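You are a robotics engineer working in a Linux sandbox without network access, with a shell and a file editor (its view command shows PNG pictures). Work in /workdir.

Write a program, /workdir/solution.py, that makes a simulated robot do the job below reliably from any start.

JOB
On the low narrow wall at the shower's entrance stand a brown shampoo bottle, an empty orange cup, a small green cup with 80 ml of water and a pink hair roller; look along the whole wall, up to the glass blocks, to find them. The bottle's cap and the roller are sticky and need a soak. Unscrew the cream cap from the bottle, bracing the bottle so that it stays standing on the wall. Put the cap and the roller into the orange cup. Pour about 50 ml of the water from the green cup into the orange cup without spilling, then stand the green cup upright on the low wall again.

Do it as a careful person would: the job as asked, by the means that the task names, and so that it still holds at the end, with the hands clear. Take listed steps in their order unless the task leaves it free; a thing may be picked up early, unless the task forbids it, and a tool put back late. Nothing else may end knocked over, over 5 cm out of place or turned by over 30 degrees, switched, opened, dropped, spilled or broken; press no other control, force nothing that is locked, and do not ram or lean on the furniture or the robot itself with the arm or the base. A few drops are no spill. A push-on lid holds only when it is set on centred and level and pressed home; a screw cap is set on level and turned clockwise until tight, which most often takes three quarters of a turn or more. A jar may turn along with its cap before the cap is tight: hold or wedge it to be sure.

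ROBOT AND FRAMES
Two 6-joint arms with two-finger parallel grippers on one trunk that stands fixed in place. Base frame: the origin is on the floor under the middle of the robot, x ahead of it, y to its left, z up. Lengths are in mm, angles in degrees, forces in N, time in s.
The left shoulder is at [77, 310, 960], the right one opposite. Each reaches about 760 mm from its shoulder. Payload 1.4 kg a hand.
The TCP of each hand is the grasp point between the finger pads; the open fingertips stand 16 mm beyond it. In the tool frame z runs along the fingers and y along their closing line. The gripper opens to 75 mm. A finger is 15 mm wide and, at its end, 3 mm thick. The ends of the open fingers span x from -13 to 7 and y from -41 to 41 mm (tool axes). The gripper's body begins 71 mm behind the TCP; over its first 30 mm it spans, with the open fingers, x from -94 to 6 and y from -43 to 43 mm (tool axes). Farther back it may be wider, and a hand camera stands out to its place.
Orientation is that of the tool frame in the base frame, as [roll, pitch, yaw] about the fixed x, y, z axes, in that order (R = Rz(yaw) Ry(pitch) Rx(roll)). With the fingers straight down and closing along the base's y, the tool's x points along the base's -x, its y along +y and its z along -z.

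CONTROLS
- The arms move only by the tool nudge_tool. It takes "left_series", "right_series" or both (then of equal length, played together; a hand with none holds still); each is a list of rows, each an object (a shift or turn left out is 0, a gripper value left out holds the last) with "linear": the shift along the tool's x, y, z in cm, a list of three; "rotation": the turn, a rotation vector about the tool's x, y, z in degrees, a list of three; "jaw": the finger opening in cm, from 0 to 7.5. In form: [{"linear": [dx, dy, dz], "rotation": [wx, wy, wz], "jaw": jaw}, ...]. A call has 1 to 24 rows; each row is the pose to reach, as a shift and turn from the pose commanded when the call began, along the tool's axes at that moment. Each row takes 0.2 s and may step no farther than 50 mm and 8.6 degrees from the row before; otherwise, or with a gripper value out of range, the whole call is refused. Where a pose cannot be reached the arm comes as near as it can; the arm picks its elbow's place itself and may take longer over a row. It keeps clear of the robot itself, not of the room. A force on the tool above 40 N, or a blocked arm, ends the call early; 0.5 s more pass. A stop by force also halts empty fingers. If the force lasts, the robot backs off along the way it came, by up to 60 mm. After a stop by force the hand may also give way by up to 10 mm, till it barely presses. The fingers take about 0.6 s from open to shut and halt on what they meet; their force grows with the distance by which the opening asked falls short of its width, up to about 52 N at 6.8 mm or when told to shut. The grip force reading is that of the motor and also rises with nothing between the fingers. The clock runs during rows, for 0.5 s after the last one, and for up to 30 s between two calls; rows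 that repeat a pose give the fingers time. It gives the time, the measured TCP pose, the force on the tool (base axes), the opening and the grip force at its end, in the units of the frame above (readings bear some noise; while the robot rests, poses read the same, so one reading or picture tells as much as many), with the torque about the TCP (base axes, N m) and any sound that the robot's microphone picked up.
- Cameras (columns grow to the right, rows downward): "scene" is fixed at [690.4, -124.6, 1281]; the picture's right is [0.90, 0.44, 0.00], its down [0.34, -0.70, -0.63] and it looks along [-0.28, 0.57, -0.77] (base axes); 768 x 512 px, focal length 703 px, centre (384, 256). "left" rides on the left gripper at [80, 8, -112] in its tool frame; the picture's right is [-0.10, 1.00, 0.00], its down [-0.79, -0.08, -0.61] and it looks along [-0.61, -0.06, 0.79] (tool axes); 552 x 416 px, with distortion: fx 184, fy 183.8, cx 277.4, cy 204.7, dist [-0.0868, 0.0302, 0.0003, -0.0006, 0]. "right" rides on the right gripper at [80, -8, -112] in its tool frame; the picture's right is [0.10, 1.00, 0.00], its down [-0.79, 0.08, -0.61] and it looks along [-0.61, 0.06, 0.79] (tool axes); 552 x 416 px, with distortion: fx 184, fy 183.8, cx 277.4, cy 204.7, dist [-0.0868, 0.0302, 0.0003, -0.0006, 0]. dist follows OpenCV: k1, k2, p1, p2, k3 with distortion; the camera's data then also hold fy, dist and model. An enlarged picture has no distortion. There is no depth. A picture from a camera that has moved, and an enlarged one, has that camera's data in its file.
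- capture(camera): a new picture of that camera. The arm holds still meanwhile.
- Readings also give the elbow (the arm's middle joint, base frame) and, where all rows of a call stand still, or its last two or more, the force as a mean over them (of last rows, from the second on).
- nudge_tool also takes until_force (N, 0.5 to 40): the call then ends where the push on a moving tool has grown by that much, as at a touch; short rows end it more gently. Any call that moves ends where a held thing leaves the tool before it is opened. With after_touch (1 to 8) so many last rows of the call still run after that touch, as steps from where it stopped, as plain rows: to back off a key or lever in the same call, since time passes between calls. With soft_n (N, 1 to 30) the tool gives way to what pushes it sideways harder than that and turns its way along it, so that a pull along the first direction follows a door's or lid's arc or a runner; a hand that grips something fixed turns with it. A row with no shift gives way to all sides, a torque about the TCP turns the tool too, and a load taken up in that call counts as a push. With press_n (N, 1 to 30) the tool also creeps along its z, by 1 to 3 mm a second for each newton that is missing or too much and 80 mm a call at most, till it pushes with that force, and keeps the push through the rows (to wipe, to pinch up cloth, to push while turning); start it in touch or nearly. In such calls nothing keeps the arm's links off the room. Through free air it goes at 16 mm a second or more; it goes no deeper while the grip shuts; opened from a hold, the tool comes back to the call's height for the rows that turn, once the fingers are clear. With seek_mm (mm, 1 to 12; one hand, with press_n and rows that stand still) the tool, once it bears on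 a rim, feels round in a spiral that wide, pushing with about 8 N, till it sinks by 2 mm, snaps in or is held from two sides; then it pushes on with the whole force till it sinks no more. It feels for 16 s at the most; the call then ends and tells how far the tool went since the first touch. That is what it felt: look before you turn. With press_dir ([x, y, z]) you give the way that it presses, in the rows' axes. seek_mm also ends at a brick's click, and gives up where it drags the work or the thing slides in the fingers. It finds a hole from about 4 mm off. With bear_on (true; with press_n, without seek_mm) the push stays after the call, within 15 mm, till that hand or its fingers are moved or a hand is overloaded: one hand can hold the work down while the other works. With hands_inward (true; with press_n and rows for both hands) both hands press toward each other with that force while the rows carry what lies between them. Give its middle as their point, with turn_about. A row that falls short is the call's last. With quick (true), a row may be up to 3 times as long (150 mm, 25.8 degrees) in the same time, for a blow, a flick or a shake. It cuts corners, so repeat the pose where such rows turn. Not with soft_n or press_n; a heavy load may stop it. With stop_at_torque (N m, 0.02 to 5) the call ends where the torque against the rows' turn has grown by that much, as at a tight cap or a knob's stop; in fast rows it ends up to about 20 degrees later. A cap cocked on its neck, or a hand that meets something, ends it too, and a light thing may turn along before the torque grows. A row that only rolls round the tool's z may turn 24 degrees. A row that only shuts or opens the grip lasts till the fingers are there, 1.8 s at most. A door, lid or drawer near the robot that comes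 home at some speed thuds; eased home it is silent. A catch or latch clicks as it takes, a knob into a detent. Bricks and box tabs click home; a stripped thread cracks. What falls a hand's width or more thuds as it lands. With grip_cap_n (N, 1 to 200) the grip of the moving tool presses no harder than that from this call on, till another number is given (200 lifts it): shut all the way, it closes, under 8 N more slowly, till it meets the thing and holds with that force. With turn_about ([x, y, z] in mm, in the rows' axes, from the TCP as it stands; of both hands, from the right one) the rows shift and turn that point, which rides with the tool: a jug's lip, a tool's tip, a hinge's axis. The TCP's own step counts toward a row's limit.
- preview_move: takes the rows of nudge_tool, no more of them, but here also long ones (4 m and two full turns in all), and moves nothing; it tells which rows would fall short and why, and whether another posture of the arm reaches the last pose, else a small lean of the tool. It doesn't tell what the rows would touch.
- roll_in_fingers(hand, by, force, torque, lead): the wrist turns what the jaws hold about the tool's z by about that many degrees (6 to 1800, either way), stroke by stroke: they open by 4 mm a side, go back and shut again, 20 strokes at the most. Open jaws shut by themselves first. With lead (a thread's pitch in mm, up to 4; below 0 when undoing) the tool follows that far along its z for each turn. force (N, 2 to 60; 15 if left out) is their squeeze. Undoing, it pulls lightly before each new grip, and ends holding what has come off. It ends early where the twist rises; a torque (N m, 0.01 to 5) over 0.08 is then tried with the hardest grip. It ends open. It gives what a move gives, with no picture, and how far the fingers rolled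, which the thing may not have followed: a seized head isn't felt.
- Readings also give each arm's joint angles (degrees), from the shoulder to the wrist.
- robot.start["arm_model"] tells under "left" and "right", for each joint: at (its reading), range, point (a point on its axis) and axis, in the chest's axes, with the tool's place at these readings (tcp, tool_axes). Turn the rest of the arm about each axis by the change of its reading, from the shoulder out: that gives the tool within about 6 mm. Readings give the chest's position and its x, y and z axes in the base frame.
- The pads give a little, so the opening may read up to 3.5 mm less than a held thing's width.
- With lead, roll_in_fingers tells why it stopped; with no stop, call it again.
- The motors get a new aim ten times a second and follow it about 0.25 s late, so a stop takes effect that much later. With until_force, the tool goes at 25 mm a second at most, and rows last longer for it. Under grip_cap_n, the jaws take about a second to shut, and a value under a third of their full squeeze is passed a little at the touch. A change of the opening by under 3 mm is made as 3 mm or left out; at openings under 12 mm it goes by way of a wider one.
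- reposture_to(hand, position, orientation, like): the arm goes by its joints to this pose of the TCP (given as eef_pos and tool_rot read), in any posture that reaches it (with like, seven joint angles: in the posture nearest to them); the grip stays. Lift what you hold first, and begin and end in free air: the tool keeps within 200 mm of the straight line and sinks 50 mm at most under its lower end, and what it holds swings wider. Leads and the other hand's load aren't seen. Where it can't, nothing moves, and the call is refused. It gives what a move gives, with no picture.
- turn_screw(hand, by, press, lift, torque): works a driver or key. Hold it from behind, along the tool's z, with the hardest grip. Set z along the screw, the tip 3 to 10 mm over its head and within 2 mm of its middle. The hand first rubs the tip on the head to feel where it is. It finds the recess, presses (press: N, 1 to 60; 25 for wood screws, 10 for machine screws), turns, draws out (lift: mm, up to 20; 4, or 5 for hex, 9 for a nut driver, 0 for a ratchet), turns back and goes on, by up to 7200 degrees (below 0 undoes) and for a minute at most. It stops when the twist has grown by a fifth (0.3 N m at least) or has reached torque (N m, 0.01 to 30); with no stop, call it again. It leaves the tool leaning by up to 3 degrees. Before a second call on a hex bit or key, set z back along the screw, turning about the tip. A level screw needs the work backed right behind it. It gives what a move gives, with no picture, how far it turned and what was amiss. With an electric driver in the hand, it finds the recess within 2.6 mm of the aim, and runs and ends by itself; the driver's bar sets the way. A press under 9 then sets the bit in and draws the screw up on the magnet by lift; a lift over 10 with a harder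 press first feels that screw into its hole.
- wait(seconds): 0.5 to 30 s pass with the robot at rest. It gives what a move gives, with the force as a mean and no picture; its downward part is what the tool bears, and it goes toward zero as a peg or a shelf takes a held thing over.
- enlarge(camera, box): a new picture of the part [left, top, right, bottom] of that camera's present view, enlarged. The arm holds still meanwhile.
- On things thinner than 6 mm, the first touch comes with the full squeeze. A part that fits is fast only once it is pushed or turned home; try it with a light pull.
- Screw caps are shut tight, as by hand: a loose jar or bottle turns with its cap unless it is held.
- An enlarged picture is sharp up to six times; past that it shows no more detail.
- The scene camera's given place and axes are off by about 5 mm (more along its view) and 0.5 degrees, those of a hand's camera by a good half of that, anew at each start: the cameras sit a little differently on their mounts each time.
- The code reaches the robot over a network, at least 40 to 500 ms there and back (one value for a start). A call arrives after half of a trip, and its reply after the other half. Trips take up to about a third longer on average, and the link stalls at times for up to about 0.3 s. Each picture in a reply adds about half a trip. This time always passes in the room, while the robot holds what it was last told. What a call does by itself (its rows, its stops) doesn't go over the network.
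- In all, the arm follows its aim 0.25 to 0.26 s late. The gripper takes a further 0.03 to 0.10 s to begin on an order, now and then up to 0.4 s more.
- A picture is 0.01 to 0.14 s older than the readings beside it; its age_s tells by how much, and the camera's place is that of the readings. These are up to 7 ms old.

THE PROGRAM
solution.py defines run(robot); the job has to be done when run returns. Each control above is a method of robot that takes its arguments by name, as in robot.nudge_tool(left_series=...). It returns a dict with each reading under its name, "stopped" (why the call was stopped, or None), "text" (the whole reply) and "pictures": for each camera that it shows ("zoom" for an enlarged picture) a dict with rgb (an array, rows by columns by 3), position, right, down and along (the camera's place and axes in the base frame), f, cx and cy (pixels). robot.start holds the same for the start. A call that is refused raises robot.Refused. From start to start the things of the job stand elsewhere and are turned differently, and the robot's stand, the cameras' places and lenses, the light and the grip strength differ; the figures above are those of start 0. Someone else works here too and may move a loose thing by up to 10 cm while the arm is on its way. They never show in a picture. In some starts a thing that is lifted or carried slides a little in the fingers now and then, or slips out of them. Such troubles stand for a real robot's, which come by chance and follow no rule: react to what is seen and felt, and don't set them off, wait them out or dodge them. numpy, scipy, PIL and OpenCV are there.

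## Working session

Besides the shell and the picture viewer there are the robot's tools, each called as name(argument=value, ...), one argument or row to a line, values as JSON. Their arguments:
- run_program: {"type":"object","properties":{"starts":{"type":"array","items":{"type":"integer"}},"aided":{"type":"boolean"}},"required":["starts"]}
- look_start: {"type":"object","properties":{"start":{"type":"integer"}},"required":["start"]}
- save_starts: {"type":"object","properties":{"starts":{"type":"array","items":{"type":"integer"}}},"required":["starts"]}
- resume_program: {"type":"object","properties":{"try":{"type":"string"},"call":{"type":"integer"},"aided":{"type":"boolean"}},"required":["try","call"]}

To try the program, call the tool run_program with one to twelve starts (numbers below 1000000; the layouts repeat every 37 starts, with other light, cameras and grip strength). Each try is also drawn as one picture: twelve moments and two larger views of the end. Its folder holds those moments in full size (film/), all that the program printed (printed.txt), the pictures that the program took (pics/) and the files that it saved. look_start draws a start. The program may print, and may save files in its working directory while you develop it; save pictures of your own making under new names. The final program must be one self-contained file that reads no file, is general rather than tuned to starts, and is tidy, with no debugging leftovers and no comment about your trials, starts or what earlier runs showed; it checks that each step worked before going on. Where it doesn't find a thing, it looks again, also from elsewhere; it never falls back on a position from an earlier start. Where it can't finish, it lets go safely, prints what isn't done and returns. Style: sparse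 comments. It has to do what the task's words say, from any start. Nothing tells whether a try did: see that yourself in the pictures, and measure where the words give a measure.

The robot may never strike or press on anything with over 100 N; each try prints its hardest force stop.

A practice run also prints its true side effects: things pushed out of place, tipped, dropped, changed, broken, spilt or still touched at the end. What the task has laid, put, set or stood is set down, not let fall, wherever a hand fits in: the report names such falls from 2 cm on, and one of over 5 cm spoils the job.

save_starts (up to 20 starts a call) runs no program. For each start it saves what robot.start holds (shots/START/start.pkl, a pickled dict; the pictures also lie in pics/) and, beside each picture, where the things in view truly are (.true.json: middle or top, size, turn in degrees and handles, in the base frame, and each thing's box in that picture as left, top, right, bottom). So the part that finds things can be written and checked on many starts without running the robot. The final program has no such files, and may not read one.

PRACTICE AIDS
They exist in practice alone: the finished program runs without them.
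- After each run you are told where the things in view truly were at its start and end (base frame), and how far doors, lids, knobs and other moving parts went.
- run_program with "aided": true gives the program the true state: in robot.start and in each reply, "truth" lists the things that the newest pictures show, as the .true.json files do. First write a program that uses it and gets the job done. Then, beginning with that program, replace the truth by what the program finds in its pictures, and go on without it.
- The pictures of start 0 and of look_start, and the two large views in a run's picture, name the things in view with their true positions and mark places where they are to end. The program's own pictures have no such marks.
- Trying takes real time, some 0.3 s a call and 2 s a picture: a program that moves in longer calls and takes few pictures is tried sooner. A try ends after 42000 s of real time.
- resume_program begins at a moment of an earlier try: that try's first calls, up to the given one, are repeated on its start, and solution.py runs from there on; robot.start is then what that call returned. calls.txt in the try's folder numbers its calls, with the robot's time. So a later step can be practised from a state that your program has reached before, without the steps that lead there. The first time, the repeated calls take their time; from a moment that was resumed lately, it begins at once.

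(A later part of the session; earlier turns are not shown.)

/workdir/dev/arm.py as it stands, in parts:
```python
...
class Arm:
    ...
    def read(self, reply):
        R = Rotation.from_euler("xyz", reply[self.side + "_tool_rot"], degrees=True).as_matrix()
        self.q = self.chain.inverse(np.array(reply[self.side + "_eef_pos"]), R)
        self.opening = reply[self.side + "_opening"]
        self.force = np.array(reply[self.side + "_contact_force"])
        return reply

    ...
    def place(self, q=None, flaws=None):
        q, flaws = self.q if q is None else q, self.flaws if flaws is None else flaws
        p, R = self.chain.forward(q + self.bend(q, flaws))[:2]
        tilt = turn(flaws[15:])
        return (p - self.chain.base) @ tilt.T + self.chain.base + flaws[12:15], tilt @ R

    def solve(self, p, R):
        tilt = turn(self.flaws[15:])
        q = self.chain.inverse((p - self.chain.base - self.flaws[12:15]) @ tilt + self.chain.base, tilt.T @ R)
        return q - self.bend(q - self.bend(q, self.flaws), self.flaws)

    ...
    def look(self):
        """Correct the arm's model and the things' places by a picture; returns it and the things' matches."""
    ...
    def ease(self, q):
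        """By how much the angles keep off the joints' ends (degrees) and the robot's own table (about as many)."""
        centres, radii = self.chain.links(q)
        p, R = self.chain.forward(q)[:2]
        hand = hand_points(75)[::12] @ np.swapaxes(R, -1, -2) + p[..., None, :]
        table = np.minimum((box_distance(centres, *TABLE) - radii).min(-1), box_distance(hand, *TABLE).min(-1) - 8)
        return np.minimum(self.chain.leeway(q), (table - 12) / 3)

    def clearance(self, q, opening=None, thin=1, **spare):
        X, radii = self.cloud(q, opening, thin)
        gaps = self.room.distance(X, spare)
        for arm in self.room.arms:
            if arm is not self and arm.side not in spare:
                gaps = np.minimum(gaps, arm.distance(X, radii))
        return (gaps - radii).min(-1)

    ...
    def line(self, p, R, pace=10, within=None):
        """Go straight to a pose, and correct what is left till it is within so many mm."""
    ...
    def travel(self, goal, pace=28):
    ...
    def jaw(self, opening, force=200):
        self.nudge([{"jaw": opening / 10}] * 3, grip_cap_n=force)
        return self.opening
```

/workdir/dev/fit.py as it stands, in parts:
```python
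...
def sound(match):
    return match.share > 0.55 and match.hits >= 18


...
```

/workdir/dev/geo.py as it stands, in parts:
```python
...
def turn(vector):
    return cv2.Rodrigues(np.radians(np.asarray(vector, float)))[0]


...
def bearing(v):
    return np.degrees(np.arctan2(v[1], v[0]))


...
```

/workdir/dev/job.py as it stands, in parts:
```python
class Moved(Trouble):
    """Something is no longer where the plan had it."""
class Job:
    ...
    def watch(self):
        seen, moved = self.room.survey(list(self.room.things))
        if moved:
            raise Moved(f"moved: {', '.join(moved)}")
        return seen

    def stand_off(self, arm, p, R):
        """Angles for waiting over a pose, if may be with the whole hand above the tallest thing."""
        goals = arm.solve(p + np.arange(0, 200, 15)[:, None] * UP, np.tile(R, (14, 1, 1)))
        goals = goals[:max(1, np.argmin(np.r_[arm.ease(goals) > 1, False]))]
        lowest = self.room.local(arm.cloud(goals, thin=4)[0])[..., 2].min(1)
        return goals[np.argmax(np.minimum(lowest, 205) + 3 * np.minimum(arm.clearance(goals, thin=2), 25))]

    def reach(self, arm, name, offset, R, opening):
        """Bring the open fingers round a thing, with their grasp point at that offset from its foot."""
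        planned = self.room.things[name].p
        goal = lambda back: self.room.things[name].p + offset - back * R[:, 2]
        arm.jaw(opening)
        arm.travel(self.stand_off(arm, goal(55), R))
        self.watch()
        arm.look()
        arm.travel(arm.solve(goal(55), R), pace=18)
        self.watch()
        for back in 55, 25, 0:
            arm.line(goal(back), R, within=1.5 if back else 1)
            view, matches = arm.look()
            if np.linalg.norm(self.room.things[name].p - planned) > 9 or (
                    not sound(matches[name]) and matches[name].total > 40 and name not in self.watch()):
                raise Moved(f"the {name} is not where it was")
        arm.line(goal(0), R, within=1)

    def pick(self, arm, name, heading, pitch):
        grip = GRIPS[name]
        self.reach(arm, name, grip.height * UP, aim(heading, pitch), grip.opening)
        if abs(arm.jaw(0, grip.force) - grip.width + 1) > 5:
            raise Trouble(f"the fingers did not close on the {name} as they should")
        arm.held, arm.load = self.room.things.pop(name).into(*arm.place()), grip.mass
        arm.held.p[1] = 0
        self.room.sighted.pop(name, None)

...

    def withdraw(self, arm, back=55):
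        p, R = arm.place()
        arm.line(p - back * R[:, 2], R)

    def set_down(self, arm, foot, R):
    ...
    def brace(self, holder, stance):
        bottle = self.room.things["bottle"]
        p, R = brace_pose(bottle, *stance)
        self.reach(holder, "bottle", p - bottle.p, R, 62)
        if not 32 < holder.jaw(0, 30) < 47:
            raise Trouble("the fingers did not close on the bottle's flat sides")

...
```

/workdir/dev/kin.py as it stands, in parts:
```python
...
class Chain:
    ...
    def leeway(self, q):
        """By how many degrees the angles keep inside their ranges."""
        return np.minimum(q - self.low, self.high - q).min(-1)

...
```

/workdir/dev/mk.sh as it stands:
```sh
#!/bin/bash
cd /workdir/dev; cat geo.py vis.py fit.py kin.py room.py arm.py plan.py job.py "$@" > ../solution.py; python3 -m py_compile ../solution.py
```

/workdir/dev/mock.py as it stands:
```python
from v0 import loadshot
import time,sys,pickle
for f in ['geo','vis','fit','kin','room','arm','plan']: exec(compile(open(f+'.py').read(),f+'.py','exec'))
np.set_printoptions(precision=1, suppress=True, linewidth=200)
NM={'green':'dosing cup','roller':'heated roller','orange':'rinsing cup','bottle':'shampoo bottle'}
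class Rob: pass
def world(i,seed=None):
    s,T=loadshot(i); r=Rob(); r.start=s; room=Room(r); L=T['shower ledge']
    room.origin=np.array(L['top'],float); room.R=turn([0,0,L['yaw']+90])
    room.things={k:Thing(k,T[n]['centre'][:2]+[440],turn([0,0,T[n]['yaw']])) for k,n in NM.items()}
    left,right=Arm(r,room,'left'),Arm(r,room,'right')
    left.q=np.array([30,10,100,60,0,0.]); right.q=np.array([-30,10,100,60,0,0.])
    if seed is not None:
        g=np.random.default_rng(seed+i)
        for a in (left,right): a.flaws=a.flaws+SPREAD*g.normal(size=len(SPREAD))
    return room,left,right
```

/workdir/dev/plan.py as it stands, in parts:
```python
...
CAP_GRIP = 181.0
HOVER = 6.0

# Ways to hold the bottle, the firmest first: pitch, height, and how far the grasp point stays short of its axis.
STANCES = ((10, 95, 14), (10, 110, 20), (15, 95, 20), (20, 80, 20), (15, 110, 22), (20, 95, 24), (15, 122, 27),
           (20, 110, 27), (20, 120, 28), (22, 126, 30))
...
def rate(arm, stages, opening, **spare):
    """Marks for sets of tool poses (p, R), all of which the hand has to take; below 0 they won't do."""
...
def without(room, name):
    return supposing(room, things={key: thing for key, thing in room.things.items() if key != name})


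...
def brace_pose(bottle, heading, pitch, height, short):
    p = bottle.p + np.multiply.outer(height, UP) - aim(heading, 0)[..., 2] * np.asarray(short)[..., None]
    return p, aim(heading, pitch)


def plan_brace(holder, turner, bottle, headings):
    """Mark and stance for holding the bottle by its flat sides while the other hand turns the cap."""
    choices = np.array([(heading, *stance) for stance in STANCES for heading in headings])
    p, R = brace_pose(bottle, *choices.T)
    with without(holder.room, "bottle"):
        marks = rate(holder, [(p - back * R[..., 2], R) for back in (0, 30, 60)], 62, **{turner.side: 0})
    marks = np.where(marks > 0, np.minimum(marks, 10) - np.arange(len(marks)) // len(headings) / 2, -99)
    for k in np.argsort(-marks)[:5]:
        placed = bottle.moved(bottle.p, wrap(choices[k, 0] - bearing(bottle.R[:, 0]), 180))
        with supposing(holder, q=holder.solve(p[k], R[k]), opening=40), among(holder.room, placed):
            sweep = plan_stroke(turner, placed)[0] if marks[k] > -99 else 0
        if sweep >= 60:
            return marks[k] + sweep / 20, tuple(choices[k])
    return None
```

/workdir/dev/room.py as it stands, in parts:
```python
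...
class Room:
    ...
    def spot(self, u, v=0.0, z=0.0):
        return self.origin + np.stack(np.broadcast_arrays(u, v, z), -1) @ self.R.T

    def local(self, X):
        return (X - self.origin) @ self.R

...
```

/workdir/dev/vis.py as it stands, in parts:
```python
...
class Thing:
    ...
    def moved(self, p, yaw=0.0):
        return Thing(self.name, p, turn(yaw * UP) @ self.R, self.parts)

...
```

```bash
cd /workdir/dev; cat > t_br.py <<'EOF'
from mock import *
room,L,Rr=world(29)
for k,t in room.things.items(): print(k,room.local(t.p),t.p)
b=room.things['bottle']; u=room.local(b.p)[0]
for du in (85,100,120,140):
    goal=room.spot(min(u,room.local(room.things['green'].p)[0]+du))
    bb=b.moved(goal); hs=bearing(bb.p-Rr.chain.base)+np.arange(-30,31,10)
    choices = np.array([(heading, *stance) for stance in STANCES for heading in hs])
    p, R = brace_pose(bb, *choices.T)
    with without(room,'bottle'):
        marks = rate(Rr, [(p - back * R[..., 2], R) for back in (0, 30, 60)], 62, left=0)
        q=Rr.solve(p,R)
        print(du,goal,hs); print(marks.reshape(len(STANCES),-1)); print(Rr.ease(q).reshape(len(STANCES),-1)); print(Rr.clearance(q,62,left=0).reshape(len(STANCES),-1))
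    t=time.time(); print(plan_brace(Rr,L,bb,hs),time.time()-t)
EOF
python3 t_br.py
```

```text
green [-17.  17.   0.] [333.  63. 440.]
roller [-194.  -10.    0.] [ 360. -114.  440.]
orange [-114.    4.    0.] [346. -34. 440.]
bottle [126. -13.   0.] [363. 206. 440.]
85 [350. 148. 440.] [27.1 37.1 47.1 57.1 67.1 77.1 87.1]
[[-1. -1. -1. -1. -1. -1. -1.]
 [-1. -1. -1. -1. -1. -1. -1.]
 [-1. -1. -1. -1. -1. -1. -1.]
 [-1. -1. -1. -1. -1. -1. -1.]
 [-1. -1. -1. -1. -1. -1. -1.]
 [-1. -1. -1. -1. -1. -1. -1.]
 [-1. -1. -1. -1. -1. -1. -1.]
 [-1. -1. -1. -1. -1. -1. -1.]
 [-1. -1. -1. -1. -1. -1. -1.]
 [-1. -1. -1. -1. -1. -1. -1.]]
[[-12.9 -12.5  -8.4  -2.7  -0.2   1.6   2.7]
 [-12.2  -7.3  -4.7  -3.8  -2.7   0.8   6.4]
 [-10.6  -5.6  -3.2   1.3   4.    6.3   7.2]
 [ -8.8  -4.4  -2.1   2.    5.3   6.7   7.7]
 [-10.8  -5.5   1.    1.6   2.7   6.7  10.5]
 [ -9.4  -4.2   2.    6.    9.   10.3  11.1]
 [-11.7  -6.1   0.6  -0.1   1.1   5.2  12.4]
 [ -9.8  -4.5   1.7   7.    8.3  12.6  14.3]
 [-10.1  -5.1   1.    6.5   7.8  12.2  16.1]
 [ -9.6  -4.7   1.3   8.2  10.2  14.8  18.4]]
[[32.1 32.5 31.5 20.2 14.1 -0.7 -0.5]
 [46.1 46.4 35.5 24.7 16.7 -0.2 -0.8]
 [32.4 32.7 33.7 29.7 16.7 -0.8 -1. ]
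 [19.2 19.6 20.7 22.8 16.8 -0.9 -0.5]
 [46.1 46.6 40.9 30.5 15.8 -0.9 -0.8]
 [31.6 32.2 33.6 35.6 15.8 -0.8 -0.8]
 [56.3 57.  47.6 37.9 14.9 -0.8 -0.7]
 [44.4 45.3 46.8 40.8 14.9 -0.8 -0.9]
 [53.3 54.3 54.7 43.  14.4  0.2 -0.8]
 [57.7 58.8 60.4 42.7 14.8 -0.3 -0.7]]
None 0.009321451187133789
100 [350. 163. 440.] [27.9 37.9 47.9 57.9 67.9 77.9 87.9]
[[-1. -1. -1. -1. -1. -1. -1.]
 [-1. -1. -1. -1. -1. -1. -1.]
 [-1. -1. -1. -1. -1. -1. -1.]
 [-1. -1. -1. -1. -1. -1. -1.]
 [-1. -1. -1. -1. -1. -1. -1.]
 [-1. -1. -1. -1. -1. -1. -1.]
 [-1. -1. -1. -1. -1. -1. -1.]
 [-1. -1. -1. -1. -1. -1. -1.]
 [-1. -1. -1. -1. -1. -1. -1.]
 [-1. -1. -1. -1. -1. -1. -1.]]
[[-14.1 -13.6  -9.6  -3.9  -0.9   0.5   1.7]
 [-12.7  -8.   -5.6  -0.8   0.2   3.8   5.5]
 [-11.1  -6.5  -4.2   0.1   4.    5.3   6.3]
 [ -9.5  -5.5  -3.2   0.7   4.4   5.7   6.7]
 [-11.1  -5.8   0.5   4.    5.7   9.    9.7]
 [ -9.8  -4.6   1.5   4.9   8.4   9.6  10.2]
 [-12.   -6.4   0.3   2.8   4.    8.1  12.5]
 [-10.1  -4.8   1.5   8.3  11.2  13.   13.5]
 [-10.2  -5.2   0.9   7.8  10.7  15.   15.6]
 [ -9.7  -4.7   1.3   8.1  13.1  17.6  17.9]]
[[35.2 34.9 26.5 10.7  0.1 -2.  -1. ]
 [49.3 47.  29.9 14.6  4.8  0.1 -1. ]
 [36.9 36.4 34.1 19.3  9.9 -0.8 -0.6]
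 [25.1 24.2 25.1 23.1 14.  -0.2 -0.7]
 [50.8 50.5 34.6 20.  10.8 -0.8 -0.6]
 [38.  37.4 38.  25.5 16.7 -0.3 -0.9]
 [61.3 57.1 41.1 27.9 18.7 -0.6 -0.6]
 [50.8 50.7 43.7 30.5 18.2 -0.9 -0.7]
 [59.4 59.6 47.9 34.7 17.5 -0.3 -0.9]
 [64.  64.5 54.  41.8 17.5 -0.5 -0.9]]
None 0.010015487670898438
120 [350. 183. 440.] [29. 39. 49. 59. 69. 79. 89.]
[[-1.  -1.  -1.  -1.  -1.  -1.  -1. ]
 [-1.  -1.  -1.  -1.  -1.  -1.  -1. ]
 [-1.  -1.  -1.  -1.  -1.  -1.  -1. ]
 [-1.  -1.  -1.  -1.  -1.  -1.  -1. ]
 [-1.  -1.  -1.  -1.  -1.  -1.  -1. ]
 [-1.  -1.  -1.  -1.  -1.  -1.  -1. ]
 [-1.  -1.  -1.  -1.  -1.  -1.  -1. ]
 [-1.  -1.  -1.  -1.  -1.  -1.  -1. ]
 [-1.  -1.  -1.  -1.  -1.  -1.  -1. ]
 [-1.  -1.  -1.  -1.   4.1 -1.  -1. ]]
[[-16.2 -15.2 -11.3  -5.8  -2.6  -1.1  -0.4]
 [-13.5  -9.2  -7.1  -2.5   1.8   3.2   4.1]
 [-11.9  -8.   -5.9  -1.7   2.5   3.9   4.7]
 [-10.3  -7.3  -5.1  -1.3   2.8   4.1   4.8]
 [-11.8  -6.2  -0.9   2.4   6.6   7.7   8.4]
 [-10.6  -5.1   0.    3.1   7.    8.2   8.8]
 [-12.5  -6.8  -0.1   6.1   8.   10.9  11.3]
 [-10.5  -5.2   1.1   7.7  11.2  12.   12.2]
 [-10.6  -5.3   0.8   7.7  13.6  14.2  14.4]
 [-10.1  -4.8   1.2   8.   15.3  16.9  17. ]]
[[ 40.4  38.4  25.4   4.2 -15.9 -21.6 -20.1]
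 [ 54.4  48.2  27.1   6.1  -9.  -13.6 -12.4]
 [ 44.2  42.1  30.3   9.6  -7.7 -12.1 -11. ]
 [ 34.4  31.6  31.5  12.6  -3.8  -7.9  -6.9]
 [ 57.7  51.4  30.3   9.9  -2.6  -6.7  -5.7]
 [ 46.7  44.6  34.3  14.3  -1.3  -2.9  -2.9]
 [ 68.1  56.3  36.   16.2   1.2   0.3   0.4]
 [ 59.4  57.5  38.1  20.2   6.    0.5  -0.9]
 [ 68.2  61.8  41.3  22.9   9.9  -0.9  -0.1]
 [ 73.8  66.8  47.1  29.2  17.7  -0.9  -0.6]]
(np.float64(3.57734447454226), (np.float64(69.02403617982657), np.float64(22.0), np.float64(126.0), np.float64(30.0))) 0.17754316329956055
140 [350. 203. 440.] [30. 40. 50. 60. 70. 80. 90.]
[[-1.  -1.  -1.  -1.  -1.  -1.  -1. ]
 [-1.  -1.  -1.  -1.  -1.  -1.  -1. ]
 [-1.  -1.  -1.  -1.  -1.  -1.  -1. ]
 [-1.  -1.  -1.  -1.  -1.  -1.  -1. ]
 [-1.  -1.  -1.  -1.  -1.  -1.  -1. ]
 [-1.  -1.  -1.  -1.  -1.  -1.  -1. ]
 [-1.  -1.  -1.  -1.  -1.  -1.  -1. ]
 [-1.  -1.  -1.  -1.  -1.  -1.  -1. ]
 [-1.  -1.  -1.  -1.  -1.  -1.  -1. ]
 [-1.  -1.  -1.  -1.   8.7 -1.  -1. ]]
[[-19.1 -17.3 -13.2  -7.6  -4.7  -3.2  -3.1]
 [-14.6 -10.9  -8.9  -4.5   0.1   1.5   1.8]
 [-12.7  -9.9  -7.9  -3.8   0.7   2.1   2.3]
 [-11.2  -9.6  -7.4  -3.6   0.6   2.2   2.2]
 [-12.6  -6.9  -2.7   0.5   4.5   6.1   6.4]
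 [-11.4  -6.   -2.    1.    4.7   6.5   6.7]
 [-13.2  -7.3  -0.6   4.5   8.1   9.5   9.8]
 [-11.2  -6.    0.4   5.9   9.1  10.5  10.7]
 [-11.   -5.7   0.6   7.5  12.   13.   12.9]
 [-10.5  -5.2   1.    7.9  15.   15.8  15.5]]
[[ 50.3  44.7  30.7   8.5 -15.5 -22.  -25. ]
 [ 61.5  53.6  30.6   7.2 -14.9 -23.1 -23.4]
 [ 52.9  48.6  32.3   8.3 -14.2 -26.6 -25.3]
 [ 45.1  40.1  34.    9.7 -14.9 -21.9 -20.8]
 [ 65.1  55.5  31.8   7.7 -12.9 -20.5 -20.5]
 [ 56.   51.6  34.3   9.7 -10.5 -15.8 -15.8]
 [ 75.5  59.3  35.2  10.7  -8.5  -8.5  -8.5]
 [ 68.6  60.8  37.3  13.2  -6.4  -9.4  -9.4]
 [ 77.3  63.3  39.2  15.5   0.6   0.6   0.6]
 [ 83.   67.6  43.6  21.1  11.1  11.1  11.1]]
(np.float64(7.697038582873812), (np.float64(70.03972665122869), np.float64(22.0), np.float64(126.0), np.float64(30.0))) 0.11515450477600098
```

```bash
cd /workdir/dev; cat > t_br.py <<'EOF'
from mock import *
room,L,Rr=world(29)
print(Rr.chain.low,Rr.chain.high,Rr.chain.base,Rr.chain.tool,Rr.chain.upper,Rr.chain.fore,Rr.chain.wrist,Rr.chain.lead,Rr.chain.crook)
b=room.things['bottle']; u=room.local(b.p)[0]
for du in (100,140):
    goal=room.spot(min(u,room.local(room.things['green'].p)[0]+du))
    bb=b.moved(goal); hs=np.array([50,60,70.])
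    choices = np.array([(heading, *stance) for stance in STANCES for heading in hs])
    p, R = brace_pose(bb, *choices.T)
    with without(room,'bottle'):
        out=[]
        for back in 0,30,60:
            q=Rr.solve(p-back*R[...,2],R); out+=[Rr.ease(q),Rr.chain.leeway(q),Rr.clearance(q,62,left=0)]
        print(np.c_[choices,np.array(out).T,Rr.solve(p,R)].round().astype(int))
EOF
python3 t_br.py
```

```text
[-110.   -88.    25.8  -88.   -88.  -118. ] [110. 118. 175.  88.  88. 118.] [  60.  -300.1  959.7] [ 44.    0.  166.4] 263.99729165277444 252.14928118081164 73.99520935961546 20.04120754844877 13.764720369150837
[[ 50  10  95  14  -8   3  23  -8  -4  36 -11 -11  37  62 110  75 -85 -12   3]
 [ 60  10  95  14  -3   2   8  -6  -6  31 -13 -13  24  58 111  76 -86   2   0]
 [ 70  10  95  14  -1   3  -1  -4  -4  14 -10 -10  14  53 111  74 -85  17  -2]
 [ 50  10 110  20  -5   0  26  -7  -7  50 -13 -13  49  62 107  82 -88 -12   3]
 [ 60  10 110  20  -1  -1  12  -8  -8  40 -15 -15  35  58 107  82 -89   2   0]
 [ 70  10 110  20   1   1   4  -6  -6  13 -12 -12  13  53 107  81 -87  17  -2]
 [ 50  15  95  20  -3   7  31  -1   0  38  -7  -7  40  62 106  81 -81 -12   4]
 [ 60  15  95  20   1   6  17  -1  -1  39  -8  -8  32  58 106  81 -82   2   0]
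 [ 70  15  95  20   4   8   9   1   1  13  -6  -6  14  53 106  80 -80  16  -4]
 [ 50  20  80  20  -3  13  25   0   7  26  -3   1  29  62 105  79 -74 -11   5]
 [ 60  20  80  20   2  13  21   5   6  28  -1  -1  29  58 105  80 -75   2   0]
 [ 70  20  80  20   5  13  13   8   8  13   2   2  14  54 105  79 -73  16  -5]
 [ 50  15 110  22   1   6  31  -1  -1  52  -8  -8  55  62 102  86 -82 -12   4]
 [ 60  15 110  22   5   5  17  -2  -2  43  -9  -9  45  58 102  86 -83   2   0]
 [ 70  15 110  22   6   6  10   0   0  12  -7  -7  13  53 102  85 -82  16  -4]
 [ 50  20  95  24   2  12  37   0   6  39  -4  -1  44  62 102  85 -76 -11   5]
 [ 60  20  95  24   6  11  23   4   4  40  -2  -2  41  58 102  85 -77   2   0]
 [ 70  20  95  24   9  13  13   7   7  12   0   0  14  53 102  84 -75  16  -5]
 [ 50  15 122  27   2   4  38  -3  -3  62  -9  -9  63  62  99  90 -84 -12   4]
 [ 60  15 122  27   3   3  26  -4  -4  43 -11 -11  48  58 100  91 -85   2   0]
 [ 70  15 122  27   5   5  13  -2  -2  11  -8  -8  14  53 100  89 -83  17  -4]
 [ 50  20 110  27   3  11  41  -1   5  52  -6  -2  59  62  98  89 -77 -11   5]
 [ 60  20 110  27  10  10  28   3   3  43  -3  -3  49  58  98  90 -78   2   0]
 [ 70  20 110  27  12  12  12   6   6  11   0   0  14  53  98  89 -76  16  -5]
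 [ 50  20 120  28   2  11  45  -2   4  61  -6  -2  69  62  96  92 -77 -11   5]
 [ 60  20 120  28   9   9  33   3   3  42  -4  -4  49  58  96  93 -79   2   0]
 [ 70  20 120  28  11  11  11   5   5  12  -1  -1  16  53  96  91 -77  16  -5]
 [ 50  22 126  30   3  13  51  -1   7  67  -7   1  76  62  93  95 -75 -11   5]
 [ 60  22 126  30  10  12  40   5   5  43  -1  -1  53  58  93  95 -76   2   0]
 [ 70  22 126  30  14  14  11   8   8  11   2   2  19  53  93  94 -74  16  -6]]
[[ 50  10  95  14 -13   6  31 -11   4  41  -9  -3  44  65 112  64 -76 -14   4]
 [ 60  10  95  14  -8   6   9  -6   2  17  -5  -5  38  61 112  65 -78  -1   1]
 [ 70  10  95  14  -5   5 -15  -1   4  -5  -3  -3  22  57 113  64 -76  13  -2]
 [ 50  10 110  20  -9   9  31  -6   2  43  -8  -5  58  65 108  71 -79 -15   4]
 [ 60  10 110  20  -5   8   7  -2   0  19  -7  -7  42  61 108  72 -80  -1   1]
 [ 70  10 110  20   0   9 -15   1   1  -1  -6  -6  26  56 108  71 -79  13  -2]
 [ 50  15  95  20  -8  11  32  -4   9  46  -7   2  50  65 107  70 -72 -14   5]
 [ 60  15  95  20  -4  11   8   0   7  22   0   0  45  61 107  71 -74  -1   1]
 [ 70  15  95  20   1  10 -14   5   8   2   1   1  26  57 108  70 -73  13  -3]
 [ 50  20  80  20  -7  11  34  -2  15  40  -6   9  43  65 107  68 -65 -13   6]
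 [ 60  20  80  20  -4  11  10   1  14  25   4   7  41  61 107  69 -66   0   1]
 [ 70  20  80  20   1  11 -15   6  15   5   8   8  26  57 107  68 -65  13  -4]
 [ 50  15 110  22  -3  14  32  -4   7  48  -7   1  64  65 104  76 -74 -14   5]
 [ 60  15 110  22   0  13   8   4   5  25  -2  -2  50  61 104  77 -75   0   1]
 [ 70  15 110  22   4  14 -13   7   7   7   0   0  25  57 104  75 -74  13  -3]
 [ 50  20  95  24  -2  15  34  -3  14  51  -6   8  55  65 103  74 -67 -13   6]
 [ 60  20  95  24   1  15  10   6  12  28   3   5  54  61 103  75 -68   0   1]
 [ 70  20  95  24   5  15 -10  10  14  11   7   7  25  57 103  74 -67  13  -4]
 [ 50  15 122  27  -1  13  35  -4   6  53  -8  -1  75  65 101  81 -75 -14   5]
 [ 60  15 122  27   4  11  11   4   4  31  -3  -3  57  61 101  81 -77   0   1]
 [ 70  15 122  27   8  12  -8   5   5  14  -1  -1  25  56 101  80 -76  13  -3]
 [ 50  20 110  27   0  18  37  -3  13  57  -7   7  68  65 100  79 -68 -13   6]
 [ 60  20 110  27   6  18  13   5  11  34   2   4  61  61 100  80 -70   0   1]
 [ 70  20 110  27   9  18  -6  13  13  18   6   6  25  57 100  79 -69  13  -4]
 [ 50  20 120  28   1  19  39  -3  13  60  -7   7  77  65  97  82 -69 -13   6]
 [ 60  20 120  28   8  17  16   5  11  38   2   4  62  61  97  83 -71   0   1]
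 [ 70  20 120  28  12  19   1  12  12  23   6   6  24  57  97  82 -69  13  -4]
 [ 50  22 126  30   1  22  44  -3  15  65  -8   9  83  65  94  85 -66 -13   6]
 [ 60  22 126  30   8  20  21   5  13  45   2   7  63  61  94  86 -68   0   1]
 [ 70  22 126  30  15  21  11  14  15  24   9   9  25  57  95  85 -67  13  -4]]
```

```bash
cd /workdir/dev; python3 - <<'EOF'
import re
s=open('plan.py').read()
s=s.replace('''def plan_brace(holder''','''def backed(p, R, back, steepen=0.0):
    """A pose on the way in, that far back along the fingers, which there point down by more (degrees per mm)."""
    R = R @ turn([0, steepen * back, 0])
    return p - back * R[..., 2], R


def plan_brace(holder''')
s=s.replace("marks = rate(holder, [(p - back * R[..., 2], R) for back in (0, 30, 60)], 62, **{turner.side: 0})","marks = rate(holder, [backed(p, R, back, STEEPEN) for back in (0, 25, 55)], 62, **{turner.side: 0})")
s=s.replace("HOVER = 6.0\n","HOVER = 6.0\nSTEEPEN = 0.4\n")
open('plan.py','w').write(s)
s=open('job.py').read()
a=s.index("    def reach("); b=s.index("    def pick(")
s=s[:a]+'''    def reach(self, arm, name, offset, R, opening, steepen=0.0):
        """Bring the open fingers round a thing, with their grasp point at that offset from its foot."""
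        planned = self.room.things[name].p
        goal = lambda back: backed(self.room.things[name].p + offset, R, back, steepen)
        arm.jaw(opening)
        arm.travel(self.stand_off(arm, *goal(55)))
        self.watch()
        arm.look()
        arm.travel(arm.solve(*goal(55)), pace=18)
        self.watch()
        for back in 55, 25, 0:
            arm.line(*goal(back), within=1.5 if back else 1)
            view, matches = arm.look()
            if np.linalg.norm(self.room.things[name].p - planned) > 9 or (
                    not sound(matches[name]) and matches[name].total > 40 and name not in self.watch()):
                raise Moved(f"the {name} is not where it was")
        arm.line(*goal(0), within=1)

'''+s[b:]
s=s.replace('''    def withdraw(self, arm, back=55):
        p, R = arm.place()
        arm.line(p - back * R[:, 2], R)
''','''    def withdraw(self, arm, back=55, steepen=0.0):
        arm.line(*backed(*arm.place(), back, steepen))
''')
s=s.replace('p - bottle.p, R, 62)','p - bottle.p, R, 62, STEEPEN)')
open('job.py','w').write(s)
EOF
cat > t_br.py <<'EOF'
from mock import *
room,L,Rr=world(29)
b=room.things['bottle']; u=room.local(b.p)[0]
for du in (70,85,100,120,140,160,180):
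    goal=room.spot(room.local(room.things['green'].p)[0]+du)
    bb=b.moved(goal); hs=bearing(bb.p-Rr.chain.base)+np.arange(-30,31,5)
    t=time.time(); print(du,goal,np.round(np.hstack(plan_brace(Rr,L,bb,hs) or [0]),1),time.time()-t)
EOF
python3 t_br.py
```

```text
70 [350. 133. 440.] [ 9.6 66.2 20.  95.  24. ] 0.3078169822692871
85 [350. 148. 440.] [13.  62.1 20.  95.  24. ] 0.12705063819885254
100 [350. 163. 440.] [12.5 67.9 20.  95.  24. ] 0.12560772895812988
120 [350. 183. 440.] [ 11.4  59.   20.  110.   27. ] 0.1255652904510498
140 [350. 203. 440.] [ 11.  60.  20. 120.  28.] 0.12188434600830078
160 [350. 223. 440.] [0] 0.5185787677764893
180 [350. 243. 440.] [0] 0.48483872413635254
```

```bash
cd /workdir/dev; sed -i 's/np.arange(-30,31,10)/np.arange(-30,31,5)/' e7.py; ./mk.sh spy.py e7.py
```

```text
(no output)
```

run_program(
  starts=[29],
  aided=true,
)

```text
start 29: the program ran to its end; ended at 246 s after 135 calls; force stops 0; side effects: shampoo ledge was pushed out of place; shampoo ledge is still touched; shampoo ledge/cap is still touched; picture: runs/011_start29/film.png
truly, at the start (base frame, mm): shampoo bottle middle [363.0, 206.0, 521.0], turned -105.0 degrees; shampoo bottle cap middle [363.0, 206.0, 615.0], turned -105.0 degrees; rinsing cup middle [346.0, -34.0, 488.0], turned 70.0 degrees; heated roller middle [360.0, -114.0, 470.0], turned -21.0 degrees; dosing cup middle [333.0, 63.0, 470.0], turned 92.0 degrees; shower ledge top [350.0, 80.0, 440.0], turned 0.0 degrees
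truly, at the end (base frame, mm): shampoo bottle middle [356.0, 147.0, 521.0], turned -111.0 degrees; shampoo bottle cap middle [354.0, 146.0, 677.0], turned -170.0 degrees; rinsing cup middle [346.0, -34.0, 488.0], turned 70.0 degrees; heated roller middle [360.0, -114.0, 470.0], turned -21.0 degrees; dosing cup middle [333.0, 63.0, 470.0], turned 92.0 degrees; shower ledge top [350.0, 80.0, 440.0], turned 0.0 degrees
2s cpu0.0] l line [351.4 149.5 621. ] miss [ 1.   0.  -0.1  0.  -0.  -0. ] F [-1.1 -0.6 -0.4]
[96 162s] l look o0.00/0 g0.00/0 r0.00/0 b0.65/44 vague 1.5 jump [ 0.   0.1 -0.5 -0.   0.   0.1] things 0.0 0.0 0.0 0.8
[98 165s cpu0.0] l line [351.  148.7 621. ] miss [-0.6 -0.2 -0.7  0.   0.1  0.1] F [ 2.1 -1.2 -2.7]
[99 167s cpu0.0] l jaw (0, 40) 29.8
bottle[354, 146, 521] y-111 t0 cap[354, 146, 615] y-111 t0
  stroke 0 [  0.6   0.1   1.   -0.6  -0.5 100. ] [ 1.7 -0.2 -2.3] [0.02, 0.05, -0.06] [0.0, -0.05, -0.01] bottle[355, 146, 521] y-110 t0 cap[354, 146, 616] y-11 t0
[103 180s cpu0.0] l line [350.5 148.6 629.3] miss [-1.   3.1 -3.2  0.6 -0.3  0.5] F [ 1.2 -0.1 -6.3]
  pull [-1.   3.1  5.8] [ 1.2 -0.1 -6.3] bottle[355, 150, 525] y-110 t1 cap[354, 148, 619] y-10 t1
[105 182s cpu0.0] l line [350.5 148.6 621.3] miss [-0.9  1.   1.5  0.4  0.3  0.3] F [-2.4  1.9  1.3]
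[106 183s cpu0.0] l jaw (42,) 41.8
[113 198s cpu0.0] l line [350.5 148.6 621.1] miss [ 0.8 -0.8 -0.4 -0.1 -0.4 -0.1] F [-2.3  0.4  0.5]
[114 200s cpu0.0] l jaw (0, 40) 30.0
bottle[354, 147, 521] y-110 t0 cap[355, 147, 616] y-10 t0
  stroke 1 [  0.2   1.7   2.   -0.2  -0.5 100.2] [ 2.4 -0.3 -4.6] [0.03, 0.03, -0.1] [-0.08, 0.0, 0.0] bottle[356, 147, 522] y-111 t0 cap[355, 147, 617] y90 t0
[118 212s cpu0.0] l line [350.5 148.6 630.1] miss [ 0.2  3.7 -3.   1.  -0.5  0.3] F [ 0.1  0.3 -6.6]
  pull [0.2 3.7 6.8] [ 0.1  0.3 -6.6] bottle[357, 150, 526] y-110 t1 cap[355, 148, 622] y90 t1
[120 215s cpu0.0] l line [350.5 148.6 622.1] miss [ 0.9  2.3  2.7  0.8 -0.2  0.1] F [-2.1  2.7  0.2]
[121 216s cpu0.0] l jaw (42,) 42.0
[125 227s cpu0.0] l line [350.5 148.6 621.9] miss [-0.4 -0.1 -0.4 -0.2  0.1  0.1] F [ 0.1  0.3 -2.5]
[126 229s cpu0.0] l jaw (0, 40) 29.6
bottle[355, 147, 521] y-111 t0 cap[356, 147, 617] y89 t0
  stroke 2 [ -1.3  -0.9   4.6  -0.5  -0.3 100.8] [ 0.4  0.  -3.3] [0.07, -0.02, -0.08] [-0.01, 0.04, 0.08] bottle[356, 147, 521] y-111 t0 cap[354, 146, 622] y-170 t0
[130 241s cpu0.0] l line [350.5 148.6 630.9] miss [ 0.3 -0.2  1.2 -0.1  0.1  0.3] F [-0.1 -0.5 -3.2]
  pull [ 0.3 -0.2 11.8] [-0.1 -0.5 -3.2] bottle[356, 147, 521] y-111 t0 cap[355, 145, 628] y-170 t0
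[132 245s cpu0.0] l line [350.5 148.6 680.3] miss [-1.  -0.1  0.9 -0.  -0.  -0.2] F [ 1.8 -0.4 -3.4]
[134 245s] l look o0.00/0 g0.00/0 r0.00/0 b0.21/9 vague 2.0 jump [-0.7 -0.2 -0.1 -0.1  0.2  0.1] things 0.0 0.0 0.0 0.0
[135 245s] r look o0.00/0 g0.00/0 r0.00/0 b0.00/0 vague 2.4 jump [ 0.   0.1  0.1  0.  -0.   0. ] things 0.0 0.0 0.0 0.0
```

View /workdir/runs/011_start29/film.png

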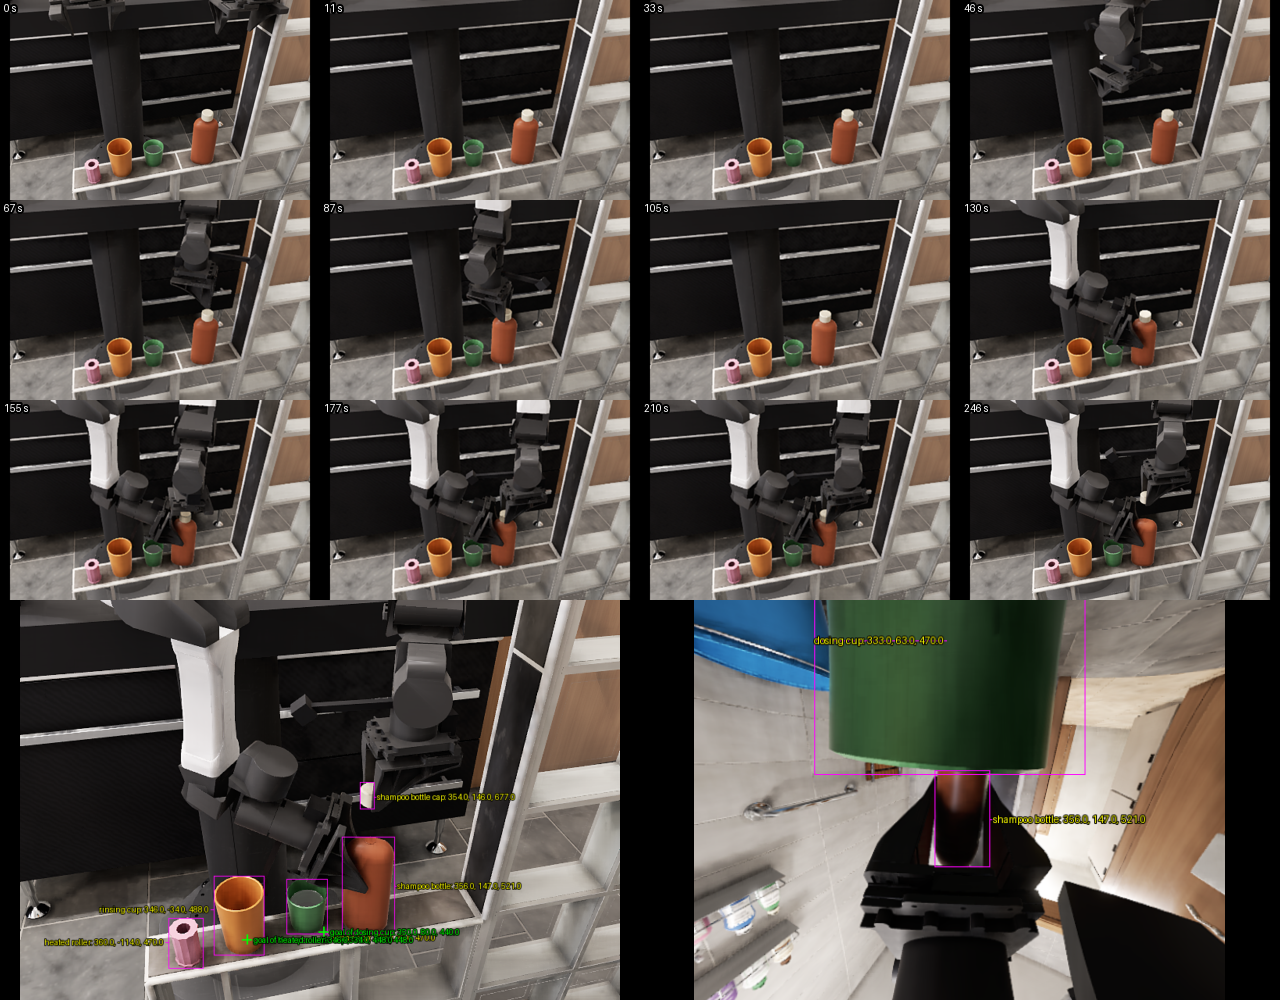

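```bash
cd /workdir/runs/011_start29; sed -n '18,75p' printed.txt | cut -c1-200; ls pics | tail -12
```

```text
[20 38s] l look o0.91/21 g0.97/34 r0.00/0 b0.84/72 vague 2.0 jump [-0.4  1.7  1.   0.4 -0.4  0.1] things 0.0 0.8 0.0 2.1
[22 46s cpu0.0] l travel q [-33.  47. 100.  33.  -2. -64.] err [-0.02, -0.03, 0.22, 0.03, -0.05, 0.13]
[23 46s cpu0.1] l calibrate (array([-0.2,  0.9, -2.1]), 0.97)
[24 46s] l look o0.83/43 g1.00/36 r0.93/28 b0.74/37 vague 1.7 jump [-0.1 -3.8 -0.9 -0.   0.2  0. ] things 1.3 0.2 0.0 1.0
12.5 (np.float64(67.31872716085388), np.float64(20.0), np.float64(95.0), np.float64(24.0))
(np.float64(19.85538188931014), np.float64(240.0), 90, np.float64(-5.784724427594313), (0, 1))
[25 50s cpu0.0] l jaw (52,) 52.1
[27 61s cpu0.6] l travel q [-24.  14. 115.  51.  -2.  95.] err [-0.03, -0.19, 0.03, 0.0, -0.13, -0.3]
[28 61s cpu0.2]  survey unseen  moved 
[29 61s] l look o1.00/13 g0.78/18 r0.57/4 b0.80/36 vague 2.3 jump [ 1.5  0.7 -0.  -0.4 -0.3  0.1] things 0.0 0.0 0.0 2.1
[30 67s cpu0.0] l travel q [-25.  46. 124.  10.  -1.  94.] err [0.1, -0.01, 0.06, 0.15, -0.18, 0.33]
[31 67s cpu0.2]  survey unseen  moved 
[33 70s cpu0.0] l line [357.3 203.6 675. ] miss [-0.6  0.1 -0.3  0.   0.1 -0.1] F [ 2.3 -0.7 -3.1]
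[34 70s] l look o0.00/0 g1.00/14 r0.00/0 b0.96/74 vague 2.1 jump [-0.6  0.6 -0.5 -0.1  0.1 -0. ] things 0.0 0.0 0.0 0.8
[35 72s cpu0.0] l line [357.6 202.9 645. ] miss [-0.  -0.2  0.2  0.2 -0.1  0.1] F [-2.   2.9  4. ]
[36 72s] l look o0.00/0 g1.00/12 r0.00/0 b0.98/85 vague 1.7 jump [ 0.   0.4  0.8 -0.  -0.  -0. ] things 0.0 0.0 0.0 0.3
[37 75s cpu0.0] l line [357.5 203.1 620. ] miss [ 1.   0.1 -0.1 -0.1 -0.2  0.4] F [-0.1 -0.7 -0.5]
[38 75s] l look o0.00/0 g1.00/8 r0.00/0 b0.94/94 vague 1.5 jump [ 0.   0.1  0.6 -0.  -0.  -0.1] things 0.0 0.0 0.0 0.7
[39 77s cpu0.0] l line [357.9 203.6 620. ] miss [ 0.2 -0.5 -0.3  0.  -0.2 -0.2] F [-0.2  1.   3.1]
[40 79s cpu0.0] l jaw (0, 45) 30.0
[43 83s cpu0.0] l line [357.8 203.9 625.1] miss [-0.3 -0.7 -0.1 -0.4 -0.   0.1] F [-1.1  0.4 -1.3]
[44 83s] l look held 0.95/61 [ -0.6  -0.3 179.7] [ -0.1  -0.1 -57.3] o1.00/16 g1.00/7 r0.33/2 vague 1.9 jump [-0.2 -0.3 -0.  -0.1  0.1 -0. ] things 0.0 0.0 0.0
[46 87s] l look held 0.95/61 [ -0.5  -0.2 178.7] [  0.    0.  -57.3] o1.00/29 g0.80/12 r0.75/12 vague 1.8 jump [ 0.5  0.2 -0.4 -0.  -0.1  0. ] things 0.0 0.0 0.0
[48 90s cpu0.0] l line [346.2 145.8 624.7] miss [ 0.3  0.7  0.2  0.1 -0.2  0.2] F [-1.   0.8 -0.3]
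[49 90s] l look held 0.91/58 [ -0.4  -0.4 179.7] [ -0.    0.  -57.3] o1.00/27 g0.87/13 r0.75/12 vague 1.7 jump [-0.2  0.2 -0.3 -0.   0.  -0. ] things 0.0 0.0 0.0
[50 92s cpu0.0] l line [346.4 145.9 625.7] miss [ 1.1 -0.1  0.4 -0.   0.2 -0. ] F [-0.9  0.2 -4.8]
[51 94s cpu0.0] l line [346.4 145.9 618.2] miss [ 2.2 -0.7  1.6 -0.1 -0.1  0.1] F [-0.8  1.1  0.7]
[52 96s cpu0.0] l jaw (52,) 52.1
[53 98s cpu0.0] l line [349.3 145.1 675.3] miss [-0.1  1.1 -1.3 -0.  -0.   0.3] F [ 1.2 -0.9 -4. ]
[54 98s] l look o1.00/17 g0.93/13 r0.62/5 b0.89/68 vague 1.6 jump [ 0.1  0.4  0.   0.1 -0.   0. ] things 0.0 0.0 0.0 0.1
[55 98s cpu0.1]  survey unseen  moved 
bottle[354, 147, 521] y-111 t0 [348.4 144.6 440. ] -110.89577548582584
[56 105s cpu0.0] l travel q [-43. -20. 117.  54.   3.  52.] err [-0.28, -0.64, -0.03, 0.04, 0.18, -0.21]
[57 107s cpu0.0] r jaw (62,) 61.9
[59 114s cpu0.0] r travel q [ 53.  60. 114. -41.   9.  -7.] err [-0.01, 0.01, 0.01, 0.05, 0.43, -0.05]
[60 114s cpu0.2]  survey unseen  moved 
[61 114s] r look o0.00/0 g1.00/20 r0.00/0 b0.75/84 vague 1.8 jump [-1.2 -3.7  1.9  0.2  0.1  0.2] things 0.0 0.0 0.0 5.5
[62 118s cpu0.0] r travel q [ 54.  80.  99. -46.   8.  -6.] err [-0.12, -0.13, -0.01, 0.43, 0.42, -0.28]
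[63 118s cpu0.3]  survey unseen  moved 
[64 120s cpu0.0] r line [325.4  89.8 571.8] miss [-0.   0.7 -0.1  0.1 -0.5 -0.2] F [ 0.5 -0.5  0.8]
[65 120s] r look o0.00/0 g0.83/59 r0.00/0 b0.66/69 vague 1.5 jump [ 0.8  2.6 -3.7 -0.1  0.1  0.1] things 0.0 3.1 0.0 2.1
[67 124s cpu0.0] r line [332.  105.6 547.5] miss [ 0.9  0.2  0.7  0.3 -0.1  0. ] F [0.2 1.1 0.6]
[68 124s] r look o0.00/0 g0.82/47 r0.00/0 b0.60/49 vague 1.4 jump [ 0.1 -0.9 -0.2 -0.  -0.2 -0.1] things 0.0 0.7 0.0 3.5
[71 130s cpu0.0] r line [341.8 128.8 535. ] miss [-0.   0.6  0.8  0.3 -0.1  0.1] F [ 1.1  0.7 -3.3]
[72 130s] r look o0.00/0 g0.00/0 r0.00/0 b0.31/17 vague 1.9 jump [ 0.1  0.1  0.3  0.1 -0.1  0.1] things 0.0 0.0 0.0 0.0
[73 130s cpu0.2]  survey unseen  moved 
[76 135s cpu0.0] r line [341.8 128.8 535. ] miss [ 0.2  0.6  0.4  0.1 -0.1 -0.2] F [-0.7 -1.2  0.4]
[77 137s cpu0.0] r jaw (0, 30) 39.5
bottle[354, 147, 521] y-111 t0
[78 137s] r look o0.00/0 g0.00/0 r0.00/0 b0.00/0 vague 2.2 jump [ 0.   0.1  0.3  0.1 -0.  -0. ] things 0.0 0.0 0.0 0.0
100 90 350.0
[79 139s cpu0.0] l jaw (44,) 44.1
[81 147s cpu0.0] l travel q [-25.  53. 106.  22.  -1. -15.] err [0.01, 0.03, -0.05, 0.14, -0.07, -0.2]
[82 147s cpu0.2]  survey unseen  moved 
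[83 147s] l look o0.00/0 g0.00/0 r0.00/0 b0.69/44 vague 2.3 jump [-0.3  3.3  0.3  0.4  0.   0. ] things 0.0 0.0 0.0 2.1
[84 149s cpu0.0] l travel q [-25.  53. 106.  22.  -2. -16.] err [-0.07, 0.1, 0.07, -0.12, 0.0, 0.01]
[85 149s cpu0.2]  survey unseen  moved 
[87 152s cpu0.0] l line [351.  148.8 676. ] miss [ 0.7 -0.5 -0.1 -0.1 -0.3  0. ] F [ 2.8 -1.1 -2.6]
146_zoom.json
146_zoom.png
158_zoom.json
158_zoom.png
160_zoom.json
160_zoom.png
162_zoom.json
162_zoom.png
163_zoom.json
163_zoom.png
164_zoom.json
164_zoom.png
```

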